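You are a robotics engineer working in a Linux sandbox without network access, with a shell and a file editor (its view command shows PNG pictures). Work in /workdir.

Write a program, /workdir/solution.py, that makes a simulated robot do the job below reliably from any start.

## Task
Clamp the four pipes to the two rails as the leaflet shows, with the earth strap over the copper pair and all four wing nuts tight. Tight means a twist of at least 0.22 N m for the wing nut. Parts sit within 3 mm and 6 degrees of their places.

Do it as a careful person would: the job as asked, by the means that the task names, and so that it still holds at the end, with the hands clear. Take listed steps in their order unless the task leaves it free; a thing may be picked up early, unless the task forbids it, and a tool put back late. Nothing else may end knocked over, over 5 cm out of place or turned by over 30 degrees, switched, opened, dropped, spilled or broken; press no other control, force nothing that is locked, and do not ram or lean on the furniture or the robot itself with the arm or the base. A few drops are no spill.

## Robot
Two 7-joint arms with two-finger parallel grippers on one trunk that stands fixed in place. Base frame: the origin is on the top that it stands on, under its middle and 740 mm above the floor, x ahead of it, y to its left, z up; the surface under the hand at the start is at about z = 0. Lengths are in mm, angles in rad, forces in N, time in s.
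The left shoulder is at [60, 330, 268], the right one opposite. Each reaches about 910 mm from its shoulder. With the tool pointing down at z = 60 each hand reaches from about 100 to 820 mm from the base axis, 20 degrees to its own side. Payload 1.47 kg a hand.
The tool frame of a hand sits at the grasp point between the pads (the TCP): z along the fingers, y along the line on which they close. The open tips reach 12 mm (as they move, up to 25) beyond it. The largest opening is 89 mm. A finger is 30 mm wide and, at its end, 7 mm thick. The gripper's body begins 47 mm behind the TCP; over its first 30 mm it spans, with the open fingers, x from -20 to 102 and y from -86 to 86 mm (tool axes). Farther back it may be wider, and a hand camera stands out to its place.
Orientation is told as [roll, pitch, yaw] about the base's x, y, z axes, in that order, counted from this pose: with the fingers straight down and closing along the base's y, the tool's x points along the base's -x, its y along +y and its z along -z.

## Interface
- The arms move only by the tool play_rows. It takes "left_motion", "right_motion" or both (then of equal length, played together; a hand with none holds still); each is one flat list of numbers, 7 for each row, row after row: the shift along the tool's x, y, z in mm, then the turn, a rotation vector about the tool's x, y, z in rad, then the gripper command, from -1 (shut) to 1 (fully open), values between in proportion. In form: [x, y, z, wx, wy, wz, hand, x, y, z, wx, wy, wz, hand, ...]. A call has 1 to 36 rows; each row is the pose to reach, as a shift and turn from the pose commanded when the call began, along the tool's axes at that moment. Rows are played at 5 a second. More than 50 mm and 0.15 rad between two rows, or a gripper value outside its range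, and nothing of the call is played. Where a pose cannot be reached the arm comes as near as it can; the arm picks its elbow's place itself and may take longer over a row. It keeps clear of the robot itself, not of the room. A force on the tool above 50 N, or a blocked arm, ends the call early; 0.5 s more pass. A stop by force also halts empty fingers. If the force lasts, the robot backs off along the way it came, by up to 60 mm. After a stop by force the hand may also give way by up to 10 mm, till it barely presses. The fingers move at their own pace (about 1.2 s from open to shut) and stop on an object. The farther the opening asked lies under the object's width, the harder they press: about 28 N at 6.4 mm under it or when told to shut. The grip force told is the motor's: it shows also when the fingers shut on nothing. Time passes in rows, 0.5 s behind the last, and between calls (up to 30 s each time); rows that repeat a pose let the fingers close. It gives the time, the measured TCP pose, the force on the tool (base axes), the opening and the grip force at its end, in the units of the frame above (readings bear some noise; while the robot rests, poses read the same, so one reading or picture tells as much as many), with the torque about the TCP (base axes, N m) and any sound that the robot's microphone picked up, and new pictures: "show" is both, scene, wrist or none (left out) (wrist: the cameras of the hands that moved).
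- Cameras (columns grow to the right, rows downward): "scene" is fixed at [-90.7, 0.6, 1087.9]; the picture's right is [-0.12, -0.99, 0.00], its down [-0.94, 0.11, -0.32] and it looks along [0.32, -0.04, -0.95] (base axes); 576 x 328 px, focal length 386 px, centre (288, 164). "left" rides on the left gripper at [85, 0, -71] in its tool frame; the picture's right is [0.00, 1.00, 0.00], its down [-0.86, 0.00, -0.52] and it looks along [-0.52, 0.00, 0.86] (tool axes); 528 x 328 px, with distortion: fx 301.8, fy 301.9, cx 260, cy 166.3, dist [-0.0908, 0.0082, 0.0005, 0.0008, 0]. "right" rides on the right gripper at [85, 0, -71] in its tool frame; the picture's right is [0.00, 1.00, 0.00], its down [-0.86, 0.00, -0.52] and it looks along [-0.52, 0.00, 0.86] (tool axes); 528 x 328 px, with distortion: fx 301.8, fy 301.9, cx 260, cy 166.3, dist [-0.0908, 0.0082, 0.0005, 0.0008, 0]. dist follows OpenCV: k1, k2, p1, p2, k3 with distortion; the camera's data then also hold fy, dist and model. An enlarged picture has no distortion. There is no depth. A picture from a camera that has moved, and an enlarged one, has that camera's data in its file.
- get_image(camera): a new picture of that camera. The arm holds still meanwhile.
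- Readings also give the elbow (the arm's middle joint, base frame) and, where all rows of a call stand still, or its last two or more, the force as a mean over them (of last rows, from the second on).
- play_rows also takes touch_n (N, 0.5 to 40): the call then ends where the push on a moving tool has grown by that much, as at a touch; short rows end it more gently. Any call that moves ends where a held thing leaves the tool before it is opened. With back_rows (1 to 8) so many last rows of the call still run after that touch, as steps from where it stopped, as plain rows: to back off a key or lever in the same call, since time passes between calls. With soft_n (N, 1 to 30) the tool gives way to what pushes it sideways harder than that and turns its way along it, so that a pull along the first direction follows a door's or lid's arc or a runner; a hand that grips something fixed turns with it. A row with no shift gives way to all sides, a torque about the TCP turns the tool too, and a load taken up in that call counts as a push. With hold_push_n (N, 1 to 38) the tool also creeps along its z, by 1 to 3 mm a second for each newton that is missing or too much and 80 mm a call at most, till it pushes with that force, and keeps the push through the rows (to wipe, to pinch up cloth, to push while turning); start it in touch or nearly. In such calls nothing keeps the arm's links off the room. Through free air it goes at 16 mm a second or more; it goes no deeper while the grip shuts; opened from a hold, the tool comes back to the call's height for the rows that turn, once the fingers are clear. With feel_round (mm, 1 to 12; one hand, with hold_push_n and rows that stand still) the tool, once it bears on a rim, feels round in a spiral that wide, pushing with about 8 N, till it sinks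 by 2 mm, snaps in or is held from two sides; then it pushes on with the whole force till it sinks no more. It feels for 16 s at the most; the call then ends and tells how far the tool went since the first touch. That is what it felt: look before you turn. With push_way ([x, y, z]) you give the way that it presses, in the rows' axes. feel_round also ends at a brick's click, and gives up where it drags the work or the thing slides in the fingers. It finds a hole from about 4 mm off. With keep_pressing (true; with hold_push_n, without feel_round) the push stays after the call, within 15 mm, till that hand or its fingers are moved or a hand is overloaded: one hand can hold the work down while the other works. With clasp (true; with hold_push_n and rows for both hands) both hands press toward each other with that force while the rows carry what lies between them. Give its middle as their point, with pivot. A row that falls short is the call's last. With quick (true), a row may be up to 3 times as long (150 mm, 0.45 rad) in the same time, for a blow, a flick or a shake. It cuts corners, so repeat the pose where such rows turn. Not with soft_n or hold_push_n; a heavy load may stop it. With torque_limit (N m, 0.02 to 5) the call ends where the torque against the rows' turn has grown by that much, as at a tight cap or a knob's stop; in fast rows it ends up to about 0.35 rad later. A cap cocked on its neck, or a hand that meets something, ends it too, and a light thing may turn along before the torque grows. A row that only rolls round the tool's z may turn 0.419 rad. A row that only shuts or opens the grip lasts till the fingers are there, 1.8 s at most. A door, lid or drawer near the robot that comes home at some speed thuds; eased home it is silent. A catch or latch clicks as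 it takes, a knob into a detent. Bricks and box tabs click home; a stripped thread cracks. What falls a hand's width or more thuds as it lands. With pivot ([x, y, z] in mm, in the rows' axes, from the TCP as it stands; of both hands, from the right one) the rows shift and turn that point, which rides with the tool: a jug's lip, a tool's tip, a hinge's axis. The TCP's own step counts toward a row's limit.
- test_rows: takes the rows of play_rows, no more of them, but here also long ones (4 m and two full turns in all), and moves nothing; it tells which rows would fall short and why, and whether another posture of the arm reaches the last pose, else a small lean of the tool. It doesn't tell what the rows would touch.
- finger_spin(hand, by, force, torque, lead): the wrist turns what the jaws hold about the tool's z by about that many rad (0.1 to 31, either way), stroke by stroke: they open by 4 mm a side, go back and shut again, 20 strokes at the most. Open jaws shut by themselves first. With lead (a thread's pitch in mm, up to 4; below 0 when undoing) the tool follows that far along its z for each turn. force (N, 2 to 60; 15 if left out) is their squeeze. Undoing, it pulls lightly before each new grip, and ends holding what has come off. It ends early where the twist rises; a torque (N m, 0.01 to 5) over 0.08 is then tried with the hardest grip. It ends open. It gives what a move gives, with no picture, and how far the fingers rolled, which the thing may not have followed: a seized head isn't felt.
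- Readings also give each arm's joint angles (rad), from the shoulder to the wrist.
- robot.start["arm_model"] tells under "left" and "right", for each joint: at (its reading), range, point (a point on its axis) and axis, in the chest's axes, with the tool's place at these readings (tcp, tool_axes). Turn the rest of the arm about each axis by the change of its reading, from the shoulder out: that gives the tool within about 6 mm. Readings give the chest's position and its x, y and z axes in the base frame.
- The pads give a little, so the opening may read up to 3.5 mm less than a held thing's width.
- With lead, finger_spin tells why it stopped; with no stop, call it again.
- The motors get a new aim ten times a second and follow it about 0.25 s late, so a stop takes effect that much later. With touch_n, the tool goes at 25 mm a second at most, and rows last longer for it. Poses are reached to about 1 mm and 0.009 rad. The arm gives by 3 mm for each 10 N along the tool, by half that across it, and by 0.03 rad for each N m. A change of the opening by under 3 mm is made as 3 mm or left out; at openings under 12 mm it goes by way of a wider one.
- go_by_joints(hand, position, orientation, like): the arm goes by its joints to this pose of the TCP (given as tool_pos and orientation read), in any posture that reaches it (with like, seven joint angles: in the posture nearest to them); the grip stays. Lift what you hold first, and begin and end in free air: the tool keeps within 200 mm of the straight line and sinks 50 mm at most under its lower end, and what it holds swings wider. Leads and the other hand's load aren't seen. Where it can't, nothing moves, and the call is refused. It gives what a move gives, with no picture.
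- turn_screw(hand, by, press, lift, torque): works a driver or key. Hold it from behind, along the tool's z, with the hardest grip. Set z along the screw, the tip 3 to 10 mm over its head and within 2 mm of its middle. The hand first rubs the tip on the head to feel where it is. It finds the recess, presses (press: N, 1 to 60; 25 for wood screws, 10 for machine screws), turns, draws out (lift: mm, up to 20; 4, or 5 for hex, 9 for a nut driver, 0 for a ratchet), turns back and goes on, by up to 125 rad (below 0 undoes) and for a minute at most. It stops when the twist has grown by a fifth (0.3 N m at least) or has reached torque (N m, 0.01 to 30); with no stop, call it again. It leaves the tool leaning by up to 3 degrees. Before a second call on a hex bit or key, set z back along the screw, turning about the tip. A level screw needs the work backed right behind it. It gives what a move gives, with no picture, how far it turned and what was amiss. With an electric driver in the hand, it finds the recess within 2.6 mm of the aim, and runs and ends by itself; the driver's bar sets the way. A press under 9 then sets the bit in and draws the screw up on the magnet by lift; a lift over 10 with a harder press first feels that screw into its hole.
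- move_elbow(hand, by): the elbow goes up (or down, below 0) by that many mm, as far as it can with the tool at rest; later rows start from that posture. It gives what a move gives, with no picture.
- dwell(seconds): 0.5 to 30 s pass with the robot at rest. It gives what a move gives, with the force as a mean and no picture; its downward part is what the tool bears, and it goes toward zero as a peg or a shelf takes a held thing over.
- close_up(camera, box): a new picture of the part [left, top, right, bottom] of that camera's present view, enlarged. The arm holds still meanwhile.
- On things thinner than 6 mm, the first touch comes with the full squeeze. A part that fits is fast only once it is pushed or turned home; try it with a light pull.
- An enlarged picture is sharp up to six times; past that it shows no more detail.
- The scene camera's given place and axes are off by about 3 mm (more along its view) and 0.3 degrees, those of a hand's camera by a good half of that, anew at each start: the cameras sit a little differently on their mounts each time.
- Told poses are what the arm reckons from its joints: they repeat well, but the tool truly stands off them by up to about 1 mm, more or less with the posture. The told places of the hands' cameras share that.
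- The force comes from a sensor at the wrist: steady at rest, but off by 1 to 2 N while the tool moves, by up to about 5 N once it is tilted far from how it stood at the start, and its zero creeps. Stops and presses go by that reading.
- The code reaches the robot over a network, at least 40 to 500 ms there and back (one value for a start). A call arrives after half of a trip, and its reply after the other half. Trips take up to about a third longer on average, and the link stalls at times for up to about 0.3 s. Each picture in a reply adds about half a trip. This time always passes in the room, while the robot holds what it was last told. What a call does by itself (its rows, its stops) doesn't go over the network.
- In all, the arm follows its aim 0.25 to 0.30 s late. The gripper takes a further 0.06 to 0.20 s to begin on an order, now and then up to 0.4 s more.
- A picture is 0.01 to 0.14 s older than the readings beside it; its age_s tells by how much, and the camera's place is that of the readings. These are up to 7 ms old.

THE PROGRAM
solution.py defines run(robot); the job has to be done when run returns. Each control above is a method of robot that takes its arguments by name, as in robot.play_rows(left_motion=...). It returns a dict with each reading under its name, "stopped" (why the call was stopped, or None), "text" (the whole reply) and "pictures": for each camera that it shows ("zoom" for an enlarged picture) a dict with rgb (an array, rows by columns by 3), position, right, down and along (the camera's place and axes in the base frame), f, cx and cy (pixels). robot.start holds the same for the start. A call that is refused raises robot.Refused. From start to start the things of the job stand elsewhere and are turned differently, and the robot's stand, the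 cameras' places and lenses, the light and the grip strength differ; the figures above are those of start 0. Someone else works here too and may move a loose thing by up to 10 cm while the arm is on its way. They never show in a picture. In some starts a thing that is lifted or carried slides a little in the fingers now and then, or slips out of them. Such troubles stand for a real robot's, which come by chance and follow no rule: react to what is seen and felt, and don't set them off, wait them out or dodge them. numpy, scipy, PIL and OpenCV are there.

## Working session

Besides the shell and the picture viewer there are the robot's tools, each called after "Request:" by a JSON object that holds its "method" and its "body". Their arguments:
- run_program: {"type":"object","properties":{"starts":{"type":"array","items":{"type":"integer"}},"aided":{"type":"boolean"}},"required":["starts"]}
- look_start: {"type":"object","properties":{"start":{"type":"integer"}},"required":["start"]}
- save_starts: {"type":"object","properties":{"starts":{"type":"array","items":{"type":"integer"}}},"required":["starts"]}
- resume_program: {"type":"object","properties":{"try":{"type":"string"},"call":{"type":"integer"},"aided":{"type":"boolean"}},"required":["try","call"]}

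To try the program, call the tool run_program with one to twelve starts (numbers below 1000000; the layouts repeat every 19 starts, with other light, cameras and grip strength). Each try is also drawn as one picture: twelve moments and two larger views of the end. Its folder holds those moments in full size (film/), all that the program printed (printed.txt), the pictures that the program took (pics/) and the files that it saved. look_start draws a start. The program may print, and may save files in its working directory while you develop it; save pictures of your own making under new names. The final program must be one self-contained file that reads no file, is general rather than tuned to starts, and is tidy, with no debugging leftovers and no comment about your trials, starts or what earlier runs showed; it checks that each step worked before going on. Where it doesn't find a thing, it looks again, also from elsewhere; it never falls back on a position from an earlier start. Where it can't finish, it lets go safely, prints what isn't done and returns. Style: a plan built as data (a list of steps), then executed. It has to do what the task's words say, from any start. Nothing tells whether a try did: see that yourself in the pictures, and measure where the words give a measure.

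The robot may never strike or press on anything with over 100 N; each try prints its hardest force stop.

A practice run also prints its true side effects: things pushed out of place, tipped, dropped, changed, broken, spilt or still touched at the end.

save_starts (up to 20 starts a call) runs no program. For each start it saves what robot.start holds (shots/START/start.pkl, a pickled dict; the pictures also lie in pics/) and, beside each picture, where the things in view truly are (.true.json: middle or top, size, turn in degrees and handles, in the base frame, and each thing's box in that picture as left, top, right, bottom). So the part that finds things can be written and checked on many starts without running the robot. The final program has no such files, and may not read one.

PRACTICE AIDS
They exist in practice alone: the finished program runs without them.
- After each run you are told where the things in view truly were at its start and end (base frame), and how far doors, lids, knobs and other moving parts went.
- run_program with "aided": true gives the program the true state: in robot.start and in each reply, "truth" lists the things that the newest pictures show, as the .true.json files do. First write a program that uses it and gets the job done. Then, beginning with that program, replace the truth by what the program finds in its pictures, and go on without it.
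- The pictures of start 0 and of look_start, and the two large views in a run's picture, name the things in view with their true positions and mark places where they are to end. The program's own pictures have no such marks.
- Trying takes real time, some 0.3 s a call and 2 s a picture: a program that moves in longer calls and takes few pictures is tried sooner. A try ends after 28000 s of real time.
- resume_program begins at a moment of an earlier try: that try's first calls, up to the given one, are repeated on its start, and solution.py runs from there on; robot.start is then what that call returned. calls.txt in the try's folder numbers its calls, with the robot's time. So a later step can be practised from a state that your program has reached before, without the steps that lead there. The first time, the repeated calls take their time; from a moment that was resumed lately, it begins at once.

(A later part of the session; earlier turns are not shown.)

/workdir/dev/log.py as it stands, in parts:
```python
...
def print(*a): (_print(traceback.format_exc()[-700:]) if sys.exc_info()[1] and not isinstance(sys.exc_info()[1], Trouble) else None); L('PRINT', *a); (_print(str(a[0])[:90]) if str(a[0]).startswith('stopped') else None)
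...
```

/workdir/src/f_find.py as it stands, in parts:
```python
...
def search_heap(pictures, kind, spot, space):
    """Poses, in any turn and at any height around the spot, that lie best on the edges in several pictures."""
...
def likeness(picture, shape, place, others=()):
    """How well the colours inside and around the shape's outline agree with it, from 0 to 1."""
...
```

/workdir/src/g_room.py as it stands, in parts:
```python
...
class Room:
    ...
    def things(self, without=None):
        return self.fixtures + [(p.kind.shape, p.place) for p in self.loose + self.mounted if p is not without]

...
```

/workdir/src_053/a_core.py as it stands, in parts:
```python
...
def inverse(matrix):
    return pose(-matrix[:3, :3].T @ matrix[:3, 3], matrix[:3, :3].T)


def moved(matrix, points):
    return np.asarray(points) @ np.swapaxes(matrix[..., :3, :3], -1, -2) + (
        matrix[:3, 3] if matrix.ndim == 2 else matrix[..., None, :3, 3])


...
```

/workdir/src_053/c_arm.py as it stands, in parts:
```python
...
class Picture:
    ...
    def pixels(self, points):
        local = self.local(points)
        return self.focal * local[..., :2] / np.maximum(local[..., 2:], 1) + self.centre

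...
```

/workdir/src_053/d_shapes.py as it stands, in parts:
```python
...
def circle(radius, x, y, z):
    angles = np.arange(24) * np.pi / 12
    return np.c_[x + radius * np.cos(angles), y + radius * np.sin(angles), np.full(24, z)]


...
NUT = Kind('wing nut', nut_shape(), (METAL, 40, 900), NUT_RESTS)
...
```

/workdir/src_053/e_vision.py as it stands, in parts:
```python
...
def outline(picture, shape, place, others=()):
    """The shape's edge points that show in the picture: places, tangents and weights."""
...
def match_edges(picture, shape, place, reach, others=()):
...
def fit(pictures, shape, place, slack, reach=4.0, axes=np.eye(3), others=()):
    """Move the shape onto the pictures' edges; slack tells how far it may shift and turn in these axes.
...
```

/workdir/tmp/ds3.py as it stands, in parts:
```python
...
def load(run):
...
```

```bash
cd /workdir/tmp; cat > t24.py <<'EOF'
from ds3 import *
import time
extra={2:[(344,209,11)],3:[(349,-9,15)],7:[(351,99,15)]}
for s in (2,3,5,7,8,18):
    d,room,truth=load(f'057_start{s}'); pl=room.fixtures[-1][1]; room.loose=[]
    nuts=[np.array(t['centre'],float) for t in truth if t['name']=='wing nut']+[np.array(e,float) for e in extra.get(s,[])]
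    space=room.space(); others=room.things()[3:]; del others[1]
    for r in d['regions']:
        F=search_heap(r['pics'],NUT,r['spot'],space); t=time.time(); seen=[]; out=[]
        for sc,p in F:
            m=moved(p,NUT.shape.middle)
            if any(np.linalg.norm(m-x)<9 for x in seen): continue
            seen.append(m)
            pl2,b=fit(r['pics'],NUT.shape,p,(3,3,3,12,12,12),3,others=others)
            ms=[match_edges(q,NUT.shape,pl2,0.5,others) for q in r['pics']]; full=sum(outline(q,NUT.shape,pl2)[2].sum() for q in r['pics'])
            m=moved(pl2,NUT.shape.middle); e=min(np.linalg.norm(m-c) for c in nuts)
            out.append((b,sum(x.length for x in ms)/(full+1e-9),np.mean([likeness(q,NUT.shape,pl2,others) for q in r['pics']]),e))
            if len(seen)>9: break
        out=sorted(out,key=lambda o:-o[0]*(o[1]>.3))
        print(s,moved(inverse(pl),r['spot']).round()[:2],f'{time.time()-t:.1f}s',' | '.join(f"b{b:.2f} v{v:.2f} l{l:.2f} {'TRUE %.1f'%e if e<6 else 'e%.0f'%e}" for b,v,l,e in out[:3]),flush=True)
EOF
python3 t24.py
```

```text
2 [ -55. -115.] 0.6s b0.53 v0.47 l0.97 e143 | b0.49 v0.55 l0.92 e161 | b0.48 v0.51 l0.86 e147
2 [-55.   0.] 0.5s b0.86 v0.88 l0.90 TRUE 1.1 | b0.50 v0.88 l0.86 e10 | b0.41 v0.84 l0.84 e73
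2 [-55. 115.] 0.6s b0.82 v1.00 l0.88 TRUE 1.5 | b0.53 v1.00 l0.82 e9 | b0.40 v0.56 l0.95 e71
2 [  55. -115.] 0.6s b0.53 v0.57 l0.95 e105 | b0.50 v0.31 l0.96 e105 | b0.45 v0.48 l0.91 e132
2 [55.  0.] 0.6s b0.84 v0.88 l0.92 TRUE 1.0 | b0.42 v0.45 l0.60 e66 | b0.40 v0.89 l0.89 e9
2 [ 55. 115.] 0.6s b0.46 v0.57 l0.91 e126 | b0.46 v0.57 l0.96 e102 | b0.40 v0.49 l0.63 e102
3 [ -55. -115.] 0.7s b0.82 v1.00 l0.95 TRUE 0.8 | b0.56 v0.61 l0.96 e50 | b0.52 v0.77 l0.95 e69
3 [-55.  -0.] 0.6s b0.55 v0.40 l0.50 e73 | b0.43 v0.77 l0.89 e88 | b0.40 v0.84 l0.73 e77
3 [-55. 115.] 0.5s b0.48 v0.53 l0.84 e151 | b0.45 v0.55 l0.93 e123 | b0.38 v0.81 l0.89 e127
3 [  55. -115.] 0.6s b0.49 v0.55 l0.91 e100 | b0.49 v0.66 l0.95 e86 | b0.43 v0.72 l0.88 e103
3 [55.  0.] 0.5s b0.82 v0.99 l0.91 TRUE 1.2 | b0.46 v0.41 l0.54 e68 | b0.39 v1.00 l0.85 e12
3 [ 55. 115.] 0.6s b0.83 v1.00 l0.91 TRUE 0.7 | b0.44 v1.00 l0.87 e10 | b0.44 v0.78 l0.80 e17
5 [ -55. -115.] 0.6s b0.51 v0.60 l0.86 e67 | b0.49 v0.37 l0.82 e66 | b0.41 v1.00 l0.71 e10
5 [-55.   0.] 0.6s b0.52 v0.32 l0.86 e73 | b0.50 v0.94 l0.95 TRUE 2.1 | b0.38 v0.37 l0.84 e41
5 [-55. 115.] 0.5s b0.51 v0.52 l0.83 e99 | b0.45 v0.33 l0.77 e114 | b0.40 v0.62 l0.84 e102
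5 [  55. -115.] 0.6s b0.49 v0.47 l0.88 e124 | b0.44 v0.64 l0.98 e147 | b0.39 v0.77 l0.93 e127
5 [55.  0.] 0.6s b0.85 v0.66 l0.75 TRUE 1.3 | b0.56 v0.66 l0.72 TRUE 5.6 | b0.45 v0.77 l0.91 e13
5 [ 55. 115.] 0.6s b0.56 v0.31 l0.88 e110 | b0.50 v0.63 l0.88 e97 | b0.44 v0.61 l0.90 e96
7 [ -55. -115.] 0.6s b0.49 v0.53 l0.86 e100 | b0.49 v0.32 l0.84 e68 | b0.48 v0.69 l0.87 e75
7 [-55.   0.] 0.6s b0.43 v0.94 l0.85 e11 | b0.37 v0.82 l0.60 e22 | b0.36 v0.89 l0.79 e63
7 [-55. 115.] 0.7s b0.43 v0.60 l0.81 e102 | b0.39 v0.74 l0.75 e108 | b0.39 v0.48 l0.93 e95
7 [  55. -115.] 0.7s b0.51 v0.68 l0.90 e72 | b0.42 v0.68 l0.80 e96 | b0.38 v0.82 l0.90 e84
7 [55.  0.] 0.6s b0.82 v1.00 l0.89 TRUE 1.4 | b0.44 v0.80 l0.70 e14 | b0.38 v0.99 l0.85 e13
7 [ 55. 115.] 0.6s b0.51 v0.31 l0.87 e129 | b0.46 v0.53 l0.88 e106 | b0.44 v0.67 l0.90 e115
8 [ -55. -115.] 0.6s b0.51 v0.69 l0.88 e112 | b0.41 v0.56 l0.84 e84 | b0.38 v0.51 l0.87 e113
8 [-55.   0.] 0.6s b0.50 v0.86 l0.84 e12 | b0.41 v0.87 l0.83 e11 | b0.37 v0.48 l0.64 e9
8 [-55. 115.] 0.6s b0.48 v0.31 l0.82 e107 | b0.46 v0.71 l0.92 e87 | b0.46 v0.63 l0.97 e94
8 [  55. -115.] 0.6s b0.42 v0.51 l0.91 e52 | b0.41 v0.61 l0.82 e75 | b0.39 v0.79 l0.85 e75
8 [55.  0.] 0.6s b0.76 v1.00 l0.97 TRUE 0.9 | b0.45 v0.92 l0.82 e12 | b0.39 v0.99 l0.87 e12
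8 [ 55. 115.] 0.6s b0.53 v0.75 l0.97 e123 | b0.46 v0.60 l0.91 e112 | b0.41 v0.56 l0.95 e124
18 [ -55. -115.] 0.6s b0.86 v0.96 l0.99 TRUE 1.3 | b0.57 v0.63 l0.92 e95 | b0.46 v0.80 l0.96 e8
18 [-55.  -0.] 0.6s b0.83 v1.00 l0.98 TRUE 0.8 | b0.81 v1.00 l0.95 TRUE 1.3 | b0.68 v1.00 l0.92 TRUE 3.1
18 [-55. 115.] 0.6s b0.51 v0.35 l0.90 e127 | b0.45 v0.73 l0.88 e109 | b0.41 v0.81 l0.74 e119
18 [  55. -115.] 0.7s b0.50 v1.00 l0.92 e51 | b0.50 v0.57 l0.96 e52 | b0.44 v0.82 l0.89 e43
18 [55.  0.] 0.6s b0.52 v0.80 l0.84 e26 | b0.45 v0.70 l0.94 e44 | b0.43 v0.53 l0.87 e35
18 [ 55. 115.] 0.6s b0.55 v0.62 l0.92 e132 | b0.45 v0.66 l0.82 e152 | b0.41 v0.51 l0.67 e134
```

```bash
cd /workdir/tmp; cat > t25.py <<'EOF'
from ds3 import *
def crop(p,shape,place,others,r=55):
    u,v=p.pixels(moved(place,shape.middle)); im=cv2.resize(cv2.getRectSubPix(p.rgb,(2*r,2*r),(float(u),float(v))),None,fx=3,fy=3,interpolation=cv2.INTER_CUBIC)
    for a,b in p.pixels(outline(p,shape,place,others)[0]): cv2.circle(im,(int(((a-u+r-.5)*3+1)*8),int(((b-v+r-.5)*3+1)*8)),7,(255,0,255),-1,cv2.LINE_AA,3)
    return im
if __name__=='__main__':
  rows=[]
  for s,k in ((5,1),(7,1),(8,1)):
    d,room,truth=load(f'057_start{s}'); room.loose=[]; space=room.space(); others=room.things()[3:]; del others[1]
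    r=d['regions'][k]; F=search_heap(r['pics'],NUT,r['spot'],space)
    c=min((np.array(t['centre']) for t in truth if t['name']=='wing nut'),key=lambda c:np.linalg.norm((c-r['spot'])[:2]))
    res=[]
    for i,(sc,p) in enumerate(F[:60]):
        if np.linalg.norm(moved(p,NUT.shape.middle)-c)<12:
            q,b=fit(r['pics'],NUT.shape,p,(3,3,3,12,12,12),3,others=others); print(s,i,sc,round(b,2),moved(q,NUT.shape.middle)-c,q[2,:3].round(2).tolist()); res.append((b,q))
    q=max(res,key=lambda x:x[0])[1]
    rows.append(np.hstack([crop(p,NUT.shape,q,others) for p in r['pics']]))
  cv2.imwrite('a.png',np.vstack(rows)[...,::-1])
EOF
python3 t25.py
```

```text
5 0 590 0.5 [ 1.7  1.  -0.7] [-0.02, -0.04, 1.0]
5 1 553 0.47 [ 1.8 -0.5 -5.2] [-0.32, -0.31, 0.9]
5 3 539 0.4 [-1.3 -0.3 -8.7] [-0.38, -0.27, 0.88]
5 7 498 0.48 [1.4 0.4 0.9] [-0.02, -0.29, 0.96]
5 12 475 0.4 [ 1.1 -0.9  6.5] [0.0, 0.05, 1.0]
5 14 473 0.37 [-5.7  5.8  8. ] [-0.9, 0.11, -0.43]
7 0 496 0.34 [-7.3 -3.1  4.2] [-0.87, 0.14, 0.47]
7 1 495 0.37 [-7.2 -2.9  1.4] [0.88, -0.22, 0.42]
7 2 491 0.39 [-6.1 -3.6 -1. ] [0.84, -0.24, 0.49]
7 5 484 0.4 [-0.9 -2.4  6.8] [0.73, 0.02, 0.69]
7 8 480 0.31 [ 7.5 -8.7 -2. ] [-0.87, -0.01, 0.49]
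7 9 478 0.43 [ 1.5 -2.3 -0.8] [0.91, -0.1, -0.41]
8 2 476 0.41 [ 7.5 -8.4  1.9] [0.21, -0.98, 0.0]
8 3 476 0.33 [ 2.7 -6.2  7.7] [0.9, -0.18, 0.39]
8 4 466 0.3 [ 0.7 -5.7 -2. ] [0.88, -0.23, 0.41]
8 5 466 0.39 [ 7.8 -8.  -1.1] [0.29, -0.95, -0.08]
8 7 458 0.37 [-6.8 -2.4  5.9] [0.87, -0.26, -0.42]
8 9 454 0.29 [-8.2 -4.6  1.8] [0.6, -0.08, -0.8]
```

View /workdir/tmp/a.png

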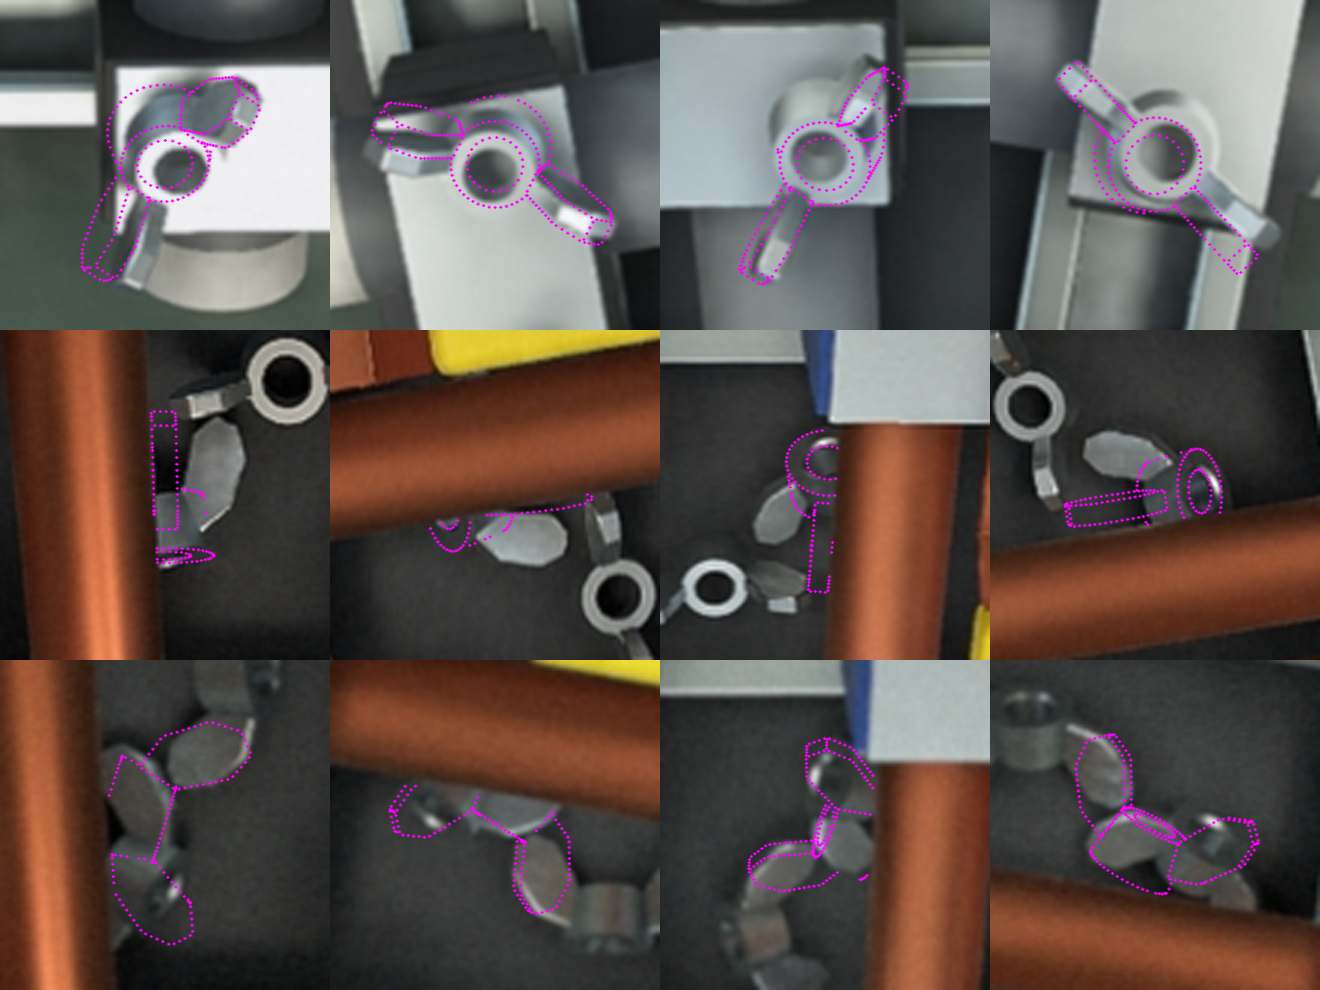

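```bash
cd /workdir/tmp; cat > t26.py <<'EOF'
from t25 import *
d,room,truth=load('057_start5'); room.loose=[]; space=room.space(); others=room.things()[3:]; del others[1]
r=d['regions'][1]; F=search_heap(r['pics'],NUT,r['spot'],space)
np.set_printoptions(precision=2)
print([t for t in truth if t['name']=='wing nut'][2])
p=F[0][1]; print(p); q,b=fit(r['pics'],NUT.shape,p,(3,3,3,12,12,12),3,others=others); print(q,b)
print([(x.eye-q[:3,3]).round() for x in r['pics']])
q2,b=fit(r['pics'],NUT.shape,q,(3,3,3,12,12,12),3,others=others); print(q2,b)
cv2.imwrite('a.png',np.vstack([np.hstack([crop(x,NUT.shape,z,others) for x in r['pics']]) for z in (p,q,q2)])[...,::-1])
EOF
python3 t26.py
```

```text
{'name': 'wing nut', 'centre': [277.0, 69.0, 85.0], 'size': [39.0, 17.0, 21.0], 'yaw': -29.0, 'tilt': 0, 'foot_top_z': [74.0, 95.0]}
[[ -0.82  -0.58   0.   278.41]
 [  0.58  -0.82   0.    69.86]
 [  0.     0.     1.    73.45]
 [  0.     0.     0.     1.  ]]
[[ -0.81  -0.59  -0.04 279.11]
 [  0.59  -0.81  -0.02  70.19]
 [ -0.02  -0.04   1.    73.72]
 [  0.     0.     0.     1.  ]] 0.5024783138500066
[array([125.,  19., 242.]), array([ 13.,  60., 264.]), array([-112.,   18.,  242.]), array([ 15., -24., 263.])]
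[[ -0.81  -0.59  -0.05 279.21]
 [  0.59  -0.81  -0.03  70.38]
 [ -0.02  -0.05   1.    73.79]
 [  0.     0.     0.     1.  ]] 0.5197150976910662
```

View /workdir/tmp/a.png

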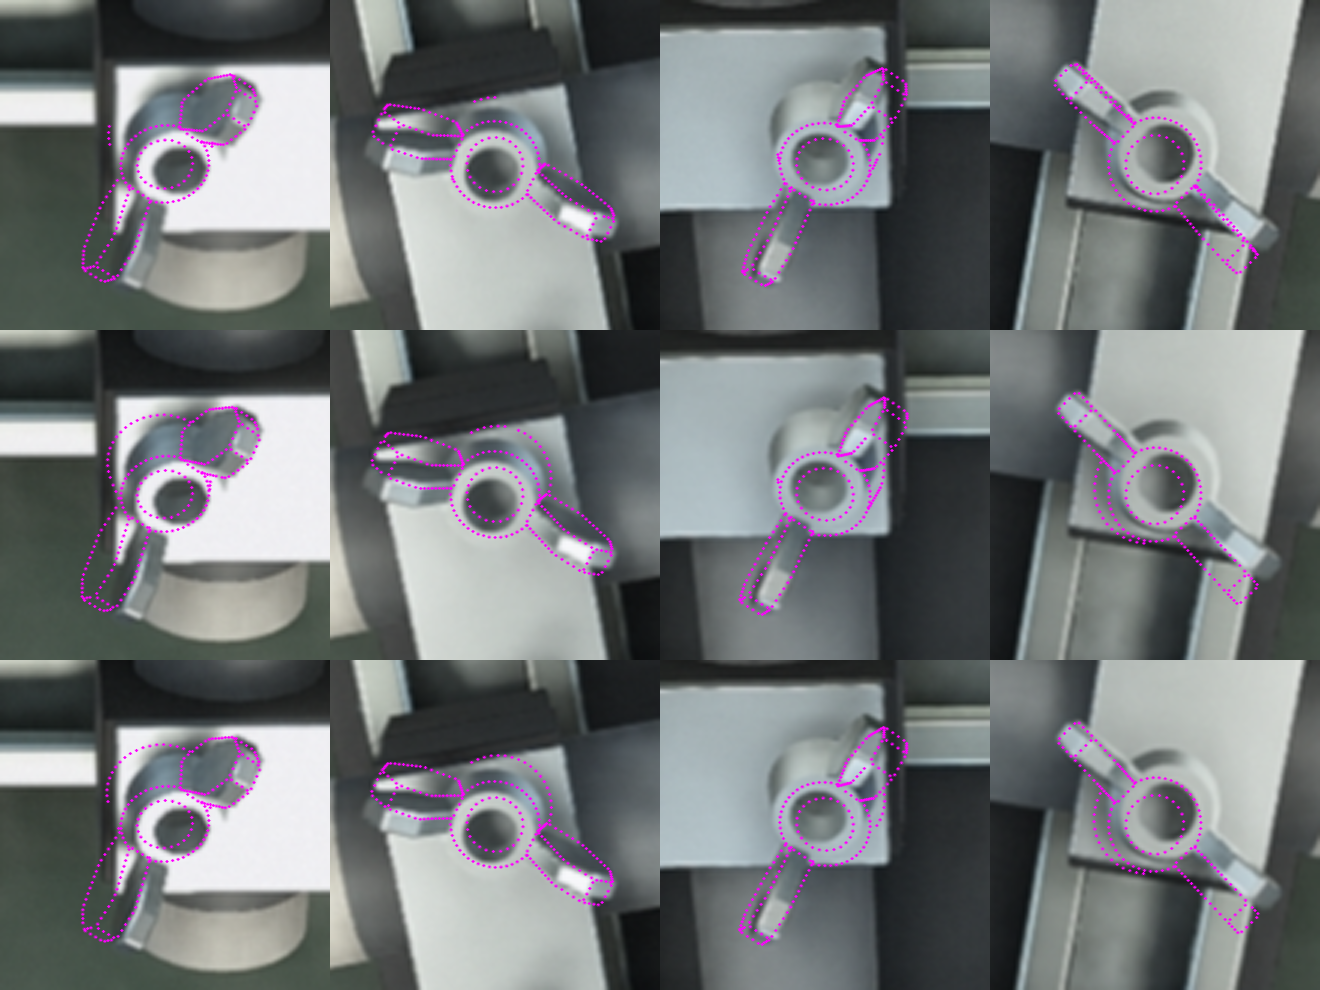

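```bash
cd /workdir; ls; ls src dev tmp | head -120; wc -l src/*.py
```

```text
dev
pics
runs
shots
solution.py
src
src_033
src_036
src_048
src_053
start0
tmp
dev:
base0.py
d1.py
d2.py
e1.py
e10.py
e11.py
e12.py
e13.py
e14.py
e15.py
e16.py
e17.py
e18.py
e2.py
e3.py
e4.py
e5.py
e6.py
e7.py
e8.py
e9.py
log.py
probe.py
surv.py

src:
a_core.py
b_kin.py
c_arm.py
d_shapes.py
e_vision.py
f_find.py
g_room.py
h_grasp.py
i_job.py
j_plan.py

tmp:
a.png
a.py
all.pkl
b0.png
b1.png
cal.pkl
ds.py
ds2.py
ds3.py
e.py
ed1.py
fx.pkl
g.png
g2.png
geo.py
grid.py
last.sh
lay
lg.sh
lst.py
m1.png
m2.png
maps.py
mk.sh
mont.py
o1
o1.txt
o2
o2.txt
offsurvey.py
rep.py
res.sh
self.pkl
sim.py
slips.py
st.py
sub.py
sv.pkl
t1.py
t10.py
t2.py
t20.py
t21.py
t22.py
t23.py
t24.py
t25.py
t26.py
t3.py
t4.py
t5.py
t6.py
t7.py
t8.py
t9.py
t_cal.py
t_cal2.py
t_cal3.py
t_clut.py
t_col.py
t_det.py
t_det2.py
t_det3.py
t_esc.py
t_fix.py
t_gr.py
t_hand.py
t_link.py
t_nut.py
t_push.py
t_self.py
t_self2.py
t_self3.py
t_self4.py
t_v.py
t_why.py
top.py
v.py
    96 src/a_core.py
    78 src/b_kin.py
   189 src/c_arm.py
   225 src/d_shapes.py
   151 src/e_vision.py
   295 src/f_find.py
   261 src/g_room.py
   279 src/h_grasp.py
   628 src/i_job.py
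   101 src/j_plan.py
  2303 total
```

```bash
cd /workdir; cat src/a_core.py src/f_find.py
```

```text
"""Clamp four pipes to two rails: saddles, pipes, tops, earth strap, wing nuts.

Lengths are in mm and angles in degrees unless a name says otherwise. A pose is a 4 x 4 matrix.
"""
from collections import Counter
from contextlib import suppress
from dataclasses import dataclass, replace
from functools import lru_cache
from itertools import product

import cv2
import numpy as np
from scipy.spatial.transform import Rotation

# ---------------------------------------------------------------------------------------------
# Poses
# ---------------------------------------------------------------------------------------------


def pose(position=(0, 0, 0), axes=np.eye(3)):
    matrix = np.eye(4)
    matrix[:3, :3], matrix[:3, 3] = axes, position
    return matrix


def shift(x=0.0, y=0.0, z=0.0):
    return pose((x, y, z))


@lru_cache(2048)
def turn(axis, angle):
    return pose(axes=Rotation.from_euler(axis, angle, degrees=True).as_matrix())


def nudge(six):
    """The pose of a shift and a rotation vector (rad)."""
    return pose(six[:3], Rotation.from_rotvec(six[3:]).as_matrix())


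def inverse(matrix):
    return pose(-matrix[:3, :3].T @ matrix[:3, 3], matrix[:3, :3].T)


def moved(matrix, points):
    return np.asarray(points) @ np.swapaxes(matrix[..., :3, :3], -1, -2) + (
        matrix[:3, 3] if matrix.ndim == 2 else matrix[..., None, :3, 3])


def between(a, b):
    """Shift and rotation vector (rad) that lead from pose a to pose b, in a's axes."""
    step = inverse(a) @ b
    return np.r_[step[:3, 3], Rotation.from_matrix(step[:3, :3]).as_rotvec()]


def distance(a, b):
    return float(np.linalg.norm(a[:3, 3] - b[:3, 3]))


def angle_between(a, b):
    return float(np.degrees(np.linalg.norm(between(a, b)[3:])))


def heading(matrix):
    return float(np.degrees(np.arctan2(matrix[1, 0], matrix[0, 0])))


def unit(vectors):
    return vectors / (np.linalg.norm(vectors, axis=-1, keepdims=True) + 1e-12)


def downward(position, bearing, pitch=0.0):
    """Tool pose with the fingers down, the camera toward bearing and the camera tipped up by pitch."""
    return shift(*position) @ turn('z', bearing) @ turn('y', -pitch) @ turn('x', 180)


def raised(matrix, height):
    return shift(z=height) @ matrix


def lean(tools):
    """How far the fingers point away from straight down."""
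    return np.degrees(np.arccos(np.clip(-np.asarray(tools)[..., 2, 2], -1, 1)))


class Trouble(Exception):
    """A step didn't work."""


class Missing(Trouble):
    """A part isn't where it should be."""

    def __init__(self, message, kind, near):
        super().__init__(message)
        self.kind, self.near = kind, near


# ---------------------------------------------------------------------------------------------
# Finding things
# ---------------------------------------------------------------------------------------------


def colours(picture):
    """The paint that each pixel shows, and its brightness beside that of the mat around it."""
    if not hasattr(picture, 'paints'):
        red, green, blue = np.moveaxis(np.log(cv2.GaussianBlur(picture.rgb.astype(np.float32), (0, 0), 1) + 6), 2, 0)
        warm, cool = red - green, blue - green
        likely = (0.6 * warm + 0.4 * cool < -0.085) & (np.abs(warm + 0.22) < 0.15) & (np.abs(cool + 0.08) < 0.13)
        if likely.mean() > 0.05:
            warm, cool = warm - np.median(warm[likely]) - 0.21, cool - np.median(cool[likely]) - 0.08
        near = cv2.GaussianBlur(cv2.resize(np.dstack([green * likely, likely]).astype(np.float32), None,
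                                           fx=0.125, fy=0.125, interpolation=cv2.INTER_AREA), (0, 0), 4)
        overall = np.median(green[likely] if likely.any() else green)
        picture.brightness = green - cv2.resize((near[..., 0] + 0.01 * overall) / (near[..., 1] + 0.01), picture.size)
        needed = np.interp(picture.brightness, (-0.45, -0.2, 0.2, 0.4, 0.6), (0.1, 0.075, 0.075, 0.11, 0.2))
        picture.paints = np.select(
            [(cool > 0.22) & (warm < -0.08), (warm > 0.65) & (cool > -0.24), (cool < -0.6) & (warm < 0.15),
             (warm > 0.08) & (cool < -0.2), -0.6 * warm - 0.4 * cool > needed, picture.brightness < -0.15],
            [BLUE, RED, YELLOW, COPPER, MAT, DARK], METAL).astype(np.uint8)
    return picture.paints


def grown(mask, pixels):
    size = 2 * int(round(abs(pixels))) + 1
    change = cv2.dilate if pixels > 0 else cv2.erode
    return change(mask.astype(np.uint8), cv2.getStructuringElement(cv2.MORPH_ELLIPSE, (size, size))) > 0


def edge_distances(picture):
    """For eight directions, the distance from each pixel to the nearest edge that faces that way."""
    if not hasattr(picture, 'distances'):
        xx, xy, yy = np.moveaxis(edge_tensor(picture), 2, 0)
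        angle, size = 0.5 * np.arctan2(2 * xy, xx - yy), np.minimum(np.sqrt(xx + yy) / picture.grain, 300) * 100
        edges = cv2.Canny((size * np.cos(angle)).astype(np.int16), (size * np.sin(angle)).astype(np.int16),
                          250, 450, L2gradient=True) > 0
        picture.distances = np.array([
            cv2.distanceTransform((~(edges & (np.abs(np.sin(angle - i * np.pi / 8)) < 0.36))).astype(np.uint8),
                                  cv2.DIST_L2, 3) for i in range(8)])
    return picture.distances


def templates(picture, shape, places, count):
    """So many outline points of the shape in each pose, and which way their edges face in the picture."""
    shown = shape.facing(moved(np.linalg.inv(places), picture.eye[None])[:, 0]) * shape.weights
    picks = np.array([np.searchsorted(row, (np.arange(count) + 0.5) / count * row[-1]) for row in np.cumsum(shown, 1)])
    points = moved(places, shape.points[picks])
    normals = image_normals(picture, points, shape.tangents[picks] @ places[:, :3, :3].transpose(0, 2, 1))
    return points, np.round(np.arctan2(normals[..., 1], normals[..., 0]) * 8 / np.pi).astype(int) % 8


def search(picture, shape, places, radius, count=2):
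    """Slide the poses over the table by up to radius; the few that lie best on the picture's edges."""
    places, maps = np.array(places), edge_distances(picture)
    points, sectors = templates(picture, shape, places, 70)
    middles = moved(places, shape.middle[None])[:, 0]
    scale = picture.focal / picture.local(middles)[:, 2].mean()
    step = max(1.0, shape.radius / 30, 1 / scale)
    offsets = np.array([(x, y, 0) for x, y in product(np.arange(-radius, radius + 0.01, step), repeat=2)])
    slides = picture.pixels(middles[:, None] + offsets) - picture.pixels(middles)[:, None]
    pixels = np.clip(picture.pixels(points)[:, None] + slides[:, :, None] + 0.5, 0, picture.size - 1).astype(np.int32)
    scores = np.maximum(0, 1 - maps[sectors[:, None], pixels[..., 1], pixels[..., 0]] / (2.2 * step * scale)).mean(2)
    best = []
    for _ in range(count):
        i, j = np.unravel_index(scores.argmax(), scores.shape)
        best.append(shift(*offsets[j]) @ places[i])
        scores[np.einsum('nij,ij->n', places[:, :3, :3], places[i, :3, :3]) > 2.9] = -1
    return best


HEAP_REACH = 60


def search_heap(pictures, kind, spot, space):
    """Poses, in any turn and at any height around the spot, that lie best on the edges in several pictures."""
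    shape, spacing = kind.shape, np.clip(340 / kind.shape.radius, 3.5, 18)
    step = np.clip(shape.radius / 20, 1.7, 4)
    angles = list(product(np.arange(0, 360, 18 if kind not in PIPES else 360), 1.4 * spacing * np.arange(-3, 4),
                          np.arange(0, 180, spacing)))
    turns = np.array([pose(axes=axes) for axes in Rotation.from_euler('xyz', angles, degrees=True).as_matrix()])
    turns = turns @ shift(*-shape.middle)
    half, rim, thin = int(HEAP_REACH / step), int(1.3 * shape.radius / step), (shape.high - shape.low).min() / 2
    line = step * np.arange(-half - rim, half + rim + 1)
    grid = spot + np.dstack([*np.meshgrid(line, line, indexing='ij'), np.zeros((len(line),) * 2)])
    inner, stencils, found = grid[rim:-rim, rim:-rim], [], []
    for picture in pictures:
        points, sectors = templates(picture, shape, shift(*spot) @ turns, 42)
        cells = np.round((picture.at_height(picture.pixels(points), spot[2]) - spot)[..., :2] / step).astype(int)
        stencils.append(np.dstack([sectors, np.clip(cells, -rim, rim) + rim]).transpose(1, 2, 0))
    for level in range(12, 100, 20):
        scores = []
        for picture, stencil in zip(pictures, stencils):
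            pixels = picture.pixels(raised_points(grid, level - spot[2]))
            gaps = np.array([sample(layer + 1, pixels) for layer in edge_distances(picture)]) - 1
            near = np.clip(6.5 - 6 * gaps * picture.local(spot)[2] / picture.focal / (1.7 * step), 0, 6) * (gaps >= 0)
            windows = np.lib.stride_tricks.sliding_window_view(near.astype(np.uint8), inner.shape[:2], (1, 2))
            scores.append(sum(windows[sector, i, j] for sector, i, j in stencil))
        for height in level + np.arange(-8, 9, 4):
            slants = [np.round((spot - p.eye)[:2] * (level - height) / (p.eye[2] - height) / step) for p in pictures]
            total = sum(np.roll(score, slant.astype(int), (1, 2)).astype(np.int16) for score, slant in zip(scores, slants))
            best = total.max(0) * (height > space.lowest(inner, 24) + thin - 6) * (
                height < space.ground(inner, 0.8 * shape.radius) + thin + 14)
            for i, j in np.argwhere((best == cv2.dilate(best.astype(np.int16), np.ones((7, 7)))) & (best > 0)):
                found.append((best[i, j], shift(*inner[i, j, :2], height) @ turns[total[:, i, j].argmax()]))
    return sorted(found, key=lambda option: -option[0])


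def raised_points(points, height):
    return points + (0, 0, height)


def likeness(picture, shape, place, others=()):
    """How well the colours inside and around the shape's outline agree with it, from 0 to 1."""
    paints, faces = colours(picture), shape.draw(picture, place)
    scale = picture.focal / picture.local(moved(place, shape.middle))[2]
    known = np.zeros(faces.shape, bool)
    for other in (fingers(picture), *others):
        known |= picture.cover(*other) >= 0
    inside = grown(faces >= 0, -max(1, 0.7 * scale)) & (picture.cover(*fingers(picture)) < 0)
    around = grown(faces >= 0, 2 + 4 * scale) & ~grown(faces >= 0, 2 + scale) & ~known
    if not inside.any():
        return 0.0
    credit = np.eye(8)
    credit[METAL, [DARK, MAT]], credit[DARK, [METAL, MAT]], credit[BLUE, DARK] = (0.5, 0.3), (0.6, 0.3), 0.3
    credit[OTHER, [DARK, METAL]], credit[YELLOW, MAT] = 1, 1
    normals, ray = shape.normals @ place[:3, :3].T, unit(moved(place, shape.middle) - picture.eye)
    mirrors_mat = (shape.paints == METAL) & (ray[2] - 2 * (normals @ ray) * normals[:, 2] < -0.1)
    credits = np.where(mirrors_mat[:, None], np.maximum(credit[METAL], 0.9 * np.isin(range(8), (MAT, DARK))),
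                       credit[shape.paints])
    spill = np.isin(paints[around], shape.paints).sum() / (around.sum() + 20)
    framed = picture.contains(picture.pixels(moved(place, shape.points)), 2).mean()
    return float(credits[faces[inside], paints[inside]].mean() * (1 - spill) * framed)


SURE, DOUBTFUL = 0.55, 0.3


@dataclass(eq=False)
class Sighting:
    kind: Kind
    place: np.ndarray
    quality: float

    @property
    def middle(self):
        return moved(self.place, self.kind.shape.middle)


def sight(picture, kind, spot, radius, rests, others=()):
    """The best match of a kind whose anchor lies near the spot, which is a point on the ground."""
    anchor = kind.shape.middle if kind.anchor is None else kind.anchor
    found = []
    for index in rests:
        rest = kind.resting(index)
        rest = shift(*-moved(rest, anchor)[:2]) @ rest
        yaws = np.arange(0, 360, np.clip(200 / kind.shape.radius, 2, 8))
        if kind.anchor is None and abs(rest[2, 2]) > 0.99:
            yaws = yaws[yaws < 180]
        for start in search(picture, kind.shape, [shift(*spot) @ turn('z', yaw) @ rest for yaw in yaws], radius):
            place, borne = fit([picture], kind.shape, start, (5, 5, 0.3, 0.3, 0.3, 5), 2.0, others=others)
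            found.append(Sighting(kind, place, borne * likeness(picture, kind.shape, place, others)))
    return max(found, key=lambda sighting: sighting.quality)


def patches(picture, paint, others):
    """Pixel and area (mm2) of each patch of that paint which lies free and isn't one of the other things."""
    paints = colours(picture)
    known, mask = np.zeros(paints.shape, bool), paints == paint
    for shape, place in others:
        covered = picture.cover(shape, place) >= 0
        known |= covered
        if paint in shape.paints or (paint in (DARK, METAL) and shape is not RACK):
            mask &= ~grown(covered, 1)
    mask = grown(grown(mask, -1), 1)
    count, labels, boxes, middles = cv2.connectedComponentsWithStats(mask.astype(np.uint8))
    for i in range(1, count):
        ray = picture.rays(middles[i])
        if ray[2] > -0.3 or boxes[i, 4] < 12:
            continue
        size = (12 - picture.eye[2]) / ray[2] / picture.focal
        around = grown(labels == i, 12 / size) & ~grown(labels == i, 4 / size)
        if ((paints == MAT) | known)[around].mean() > 0.3:
            yield middles[i], boxes[i, 4] * size ** 2 / -ray[2]


class TopView:
    """What the pictures show of the table, as seen from straight above."""
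    CELL, CORNER, CELLS = 4, np.array([-120, -1100]), (225, 550)

    def __init__(self, pictures, known=()):
        self.shares, self.brightness = np.zeros((*self.CELLS, 8), np.float32), np.zeros(self.CELLS, np.float32)
        self.bare = np.zeros(self.CELLS, bool)
        for picture in pictures:
            self.add(picture, known)

    def add(self, picture, known):
        rows, columns = np.indices(self.CELLS)
        points = np.dstack([rows * self.CELL + self.CORNER[0], columns * self.CELL + self.CORNER[1], 0 * rows])
        pixels = np.round(picture.pixels(points)).astype(int)
        seen = picture.contains(pixels) & (picture.local(points)[..., 2] > 0)
        u, v = pixels[seen].T
        weight = unit(picture.eye - points[seen])[:, 2] ** 12
        self.shares[rows[seen], columns[seen], colours(picture)[v, u]] += weight
        self.brightness[seen] += weight * picture.brightness[v, u]
        covered = sum((picture.cover(*thing) >= 0 for thing in picture.shown(known)), colours(picture) == MAT)
        self.bare[seen] |= covered[v, u]

    def clutter(self, tallest):
        """Heights to reckon with where the mat didn't show: the wider a patch, the taller the thing may be."""
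        strange = grown(grown(grown((self.shares.sum(2) > 0) & ~self.bare, -1), 4), -3)
        strange[:(130 - self.CORNER[0]) // self.CELL] = False
        depth = cv2.distanceTransform(strange.astype(np.uint8), cv2.DIST_L2, 3) * self.CELL
        return np.minimum(tallest, 20 + 3 * depth) * strange

    def match(self, pattern, yaws):
        """The pose at which a pattern scores most; its entries are (layer, xs, ys, weight) of rectangles."""
        total = self.shares.sum(2) + 1e-6
        layers = {'mat': self.bare, 'wood': self.shares[..., COPPER] / total, 'bright': self.brightness / total,
                  'grey': (self.shares[..., DARK] + self.shares[..., METAL]) / total}
        best = -np.inf, None
        for yaw in yaws:
            kernels = {name: np.zeros((121, 121), np.float32) for name, *_ in pattern}
            for name, xs, ys, weight in pattern:
                corners = moved(turn('z', yaw), rectangle(xs, ys, 0))[:, 1::-1] / self.CELL + 60
                patch = cv2.fillPoly(np.zeros((121, 121), np.float32), [np.round(corners).astype(np.int32)], 1)
                kernels[name] += patch * weight / patch.sum()
            score = sum(cv2.filter2D(layers[name].astype(np.float32), -1, kernel, borderType=cv2.BORDER_CONSTANT)
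                        for name, kernel in kernels.items())
            cell = np.array(np.unravel_index(score.argmax(), score.shape))
            if score.max() > best[0]:
                best = score.max(), shift(*(cell * self.CELL + self.CORNER)) @ turn('z', yaw)
        return best[1]


def surround(half_x, half_y, weight):
    return [('mat', xs, ys, weight / 4) for xs, ys in (
        ((half_x + 4, half_x + 20), span(half_y)), ((-half_x - 20, -half_x - 4), span(half_y)),
        (span(half_x), (half_y + 4, half_y + 20)), (span(half_x), (-half_y - 20, -half_y - 4)))]


PLATE_PATTERN = [('grey', span(92), span(146), 1), ('mat', span(92), span(146), -1), *surround(95, 150, 1),
                 ('bright', span(35), span(130), -1), *(('bright', span(16, x), span(125), 0.5) for x in RAILS)]
RACK_PATTERN = [('wood', span(73), span(116), 1.5), ('mat', span(73), span(116), -2), *surround(75, 118, 3)]
LEAFLET_PATTERN = [('mat', (4, 50), span(205), -1), ('bright', (4, 50), span(205), 1), ('grey', (4, 50), span(205), 0.5),
                   ('mat', (-25, -4), span(205), 1), ('mat', (0, 30), (216, 236), 0.4), ('mat', (0, 30), (-236, -216), 0.4)]


def find_fixture(pictures, shape, guess):
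    """Refine the rough pose of a big thing that stands on the table."""
    pictures = sorted(pictures, key=lambda picture: -outline(picture, shape, guess)[2].sum())[:4]
    starts = search(pictures[0], shape, [guess @ turn('z', yaw) for yaw in np.arange(-6, 6.1, 1.5)], 20, 1)
    return max((fit(pictures, shape, start, (20, 20, 0.1, 0.01, 0.01, 10), 8) for start in (guess, *starts)),
               key=lambda result: result[1])


def spot_parts(picture, kinds, others, every_rest=False):
    """Sightings of these kinds, at most one for each patch of colour."""
    found = []
    for paint in (YELLOW, RED, METAL, BLUE, DARK, COPPER):
        tried = [kind for kind in kinds if paint == kind.patch[0] or (every_rest and paint in kind.shape.paints)]
        for pixel, area in patches(picture, paint, others) if tried else ():
            if any(picture.cover(s.kind.shape, s.place)[int(pixel[1]), int(pixel[0])] >= 0
                   for s in found if s.quality > SURE):
                continue
            options = []
            for kind in tried:
                usual = paint == kind.patch[0] and kind.patch[1] < area < kind.patch[2]
                if usual or (every_rest and kind.patch[1] / 3 < area < kind.patch[2] * 1.5):
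                    spot = picture.at_height(pixel, 0.7 * kind.shape.high[2] + 4 * (kind is WASTE_PIPE))
                    rests = range(len(kind.rests)) if every_rest else (0,)
                    options.append(sight(picture, kind, (*spot[:2], kind.ground), 14, rests, others))
            found += sorted(options, key=lambda sighting: -sighting.quality)[:1]
    return found


def vanished(picture, part):
    """Whether the picture shows the bare mat where the part was, and round about."""
    if not picture.contains(picture.pixels(part.middle), 10):
        return False
    drawn = part.kind.shape.draw(picture, part.place) >= 0
    around = grown(drawn, 8 * picture.focal / picture.local(part.middle)[2])
    return drawn.any() and (colours(picture)[around] != MAT).sum() < 0.2 * drawn.sum()


def settled(kind, place):
    """The pose in which a part comes to rest on the table when it is let go in this one."""
    rests = [kind.resting(index) @ turn('z', twin) for index in range(len(kind.rests)) for twin in (0, 180)]
    rest = max(rests, key=lambda rest: rest[2, :3] @ place[2, :3])
    spin = place[:3, :3] @ rest[:3, :3].T
    yaw = np.degrees(np.arctan2(spin[1, 0] - spin[0, 1], spin[0, 0] + spin[1, 1]))
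    return shift(*moved(place, kind.shape.middle)[:2]) @ turn('z', yaw) @ rest
```

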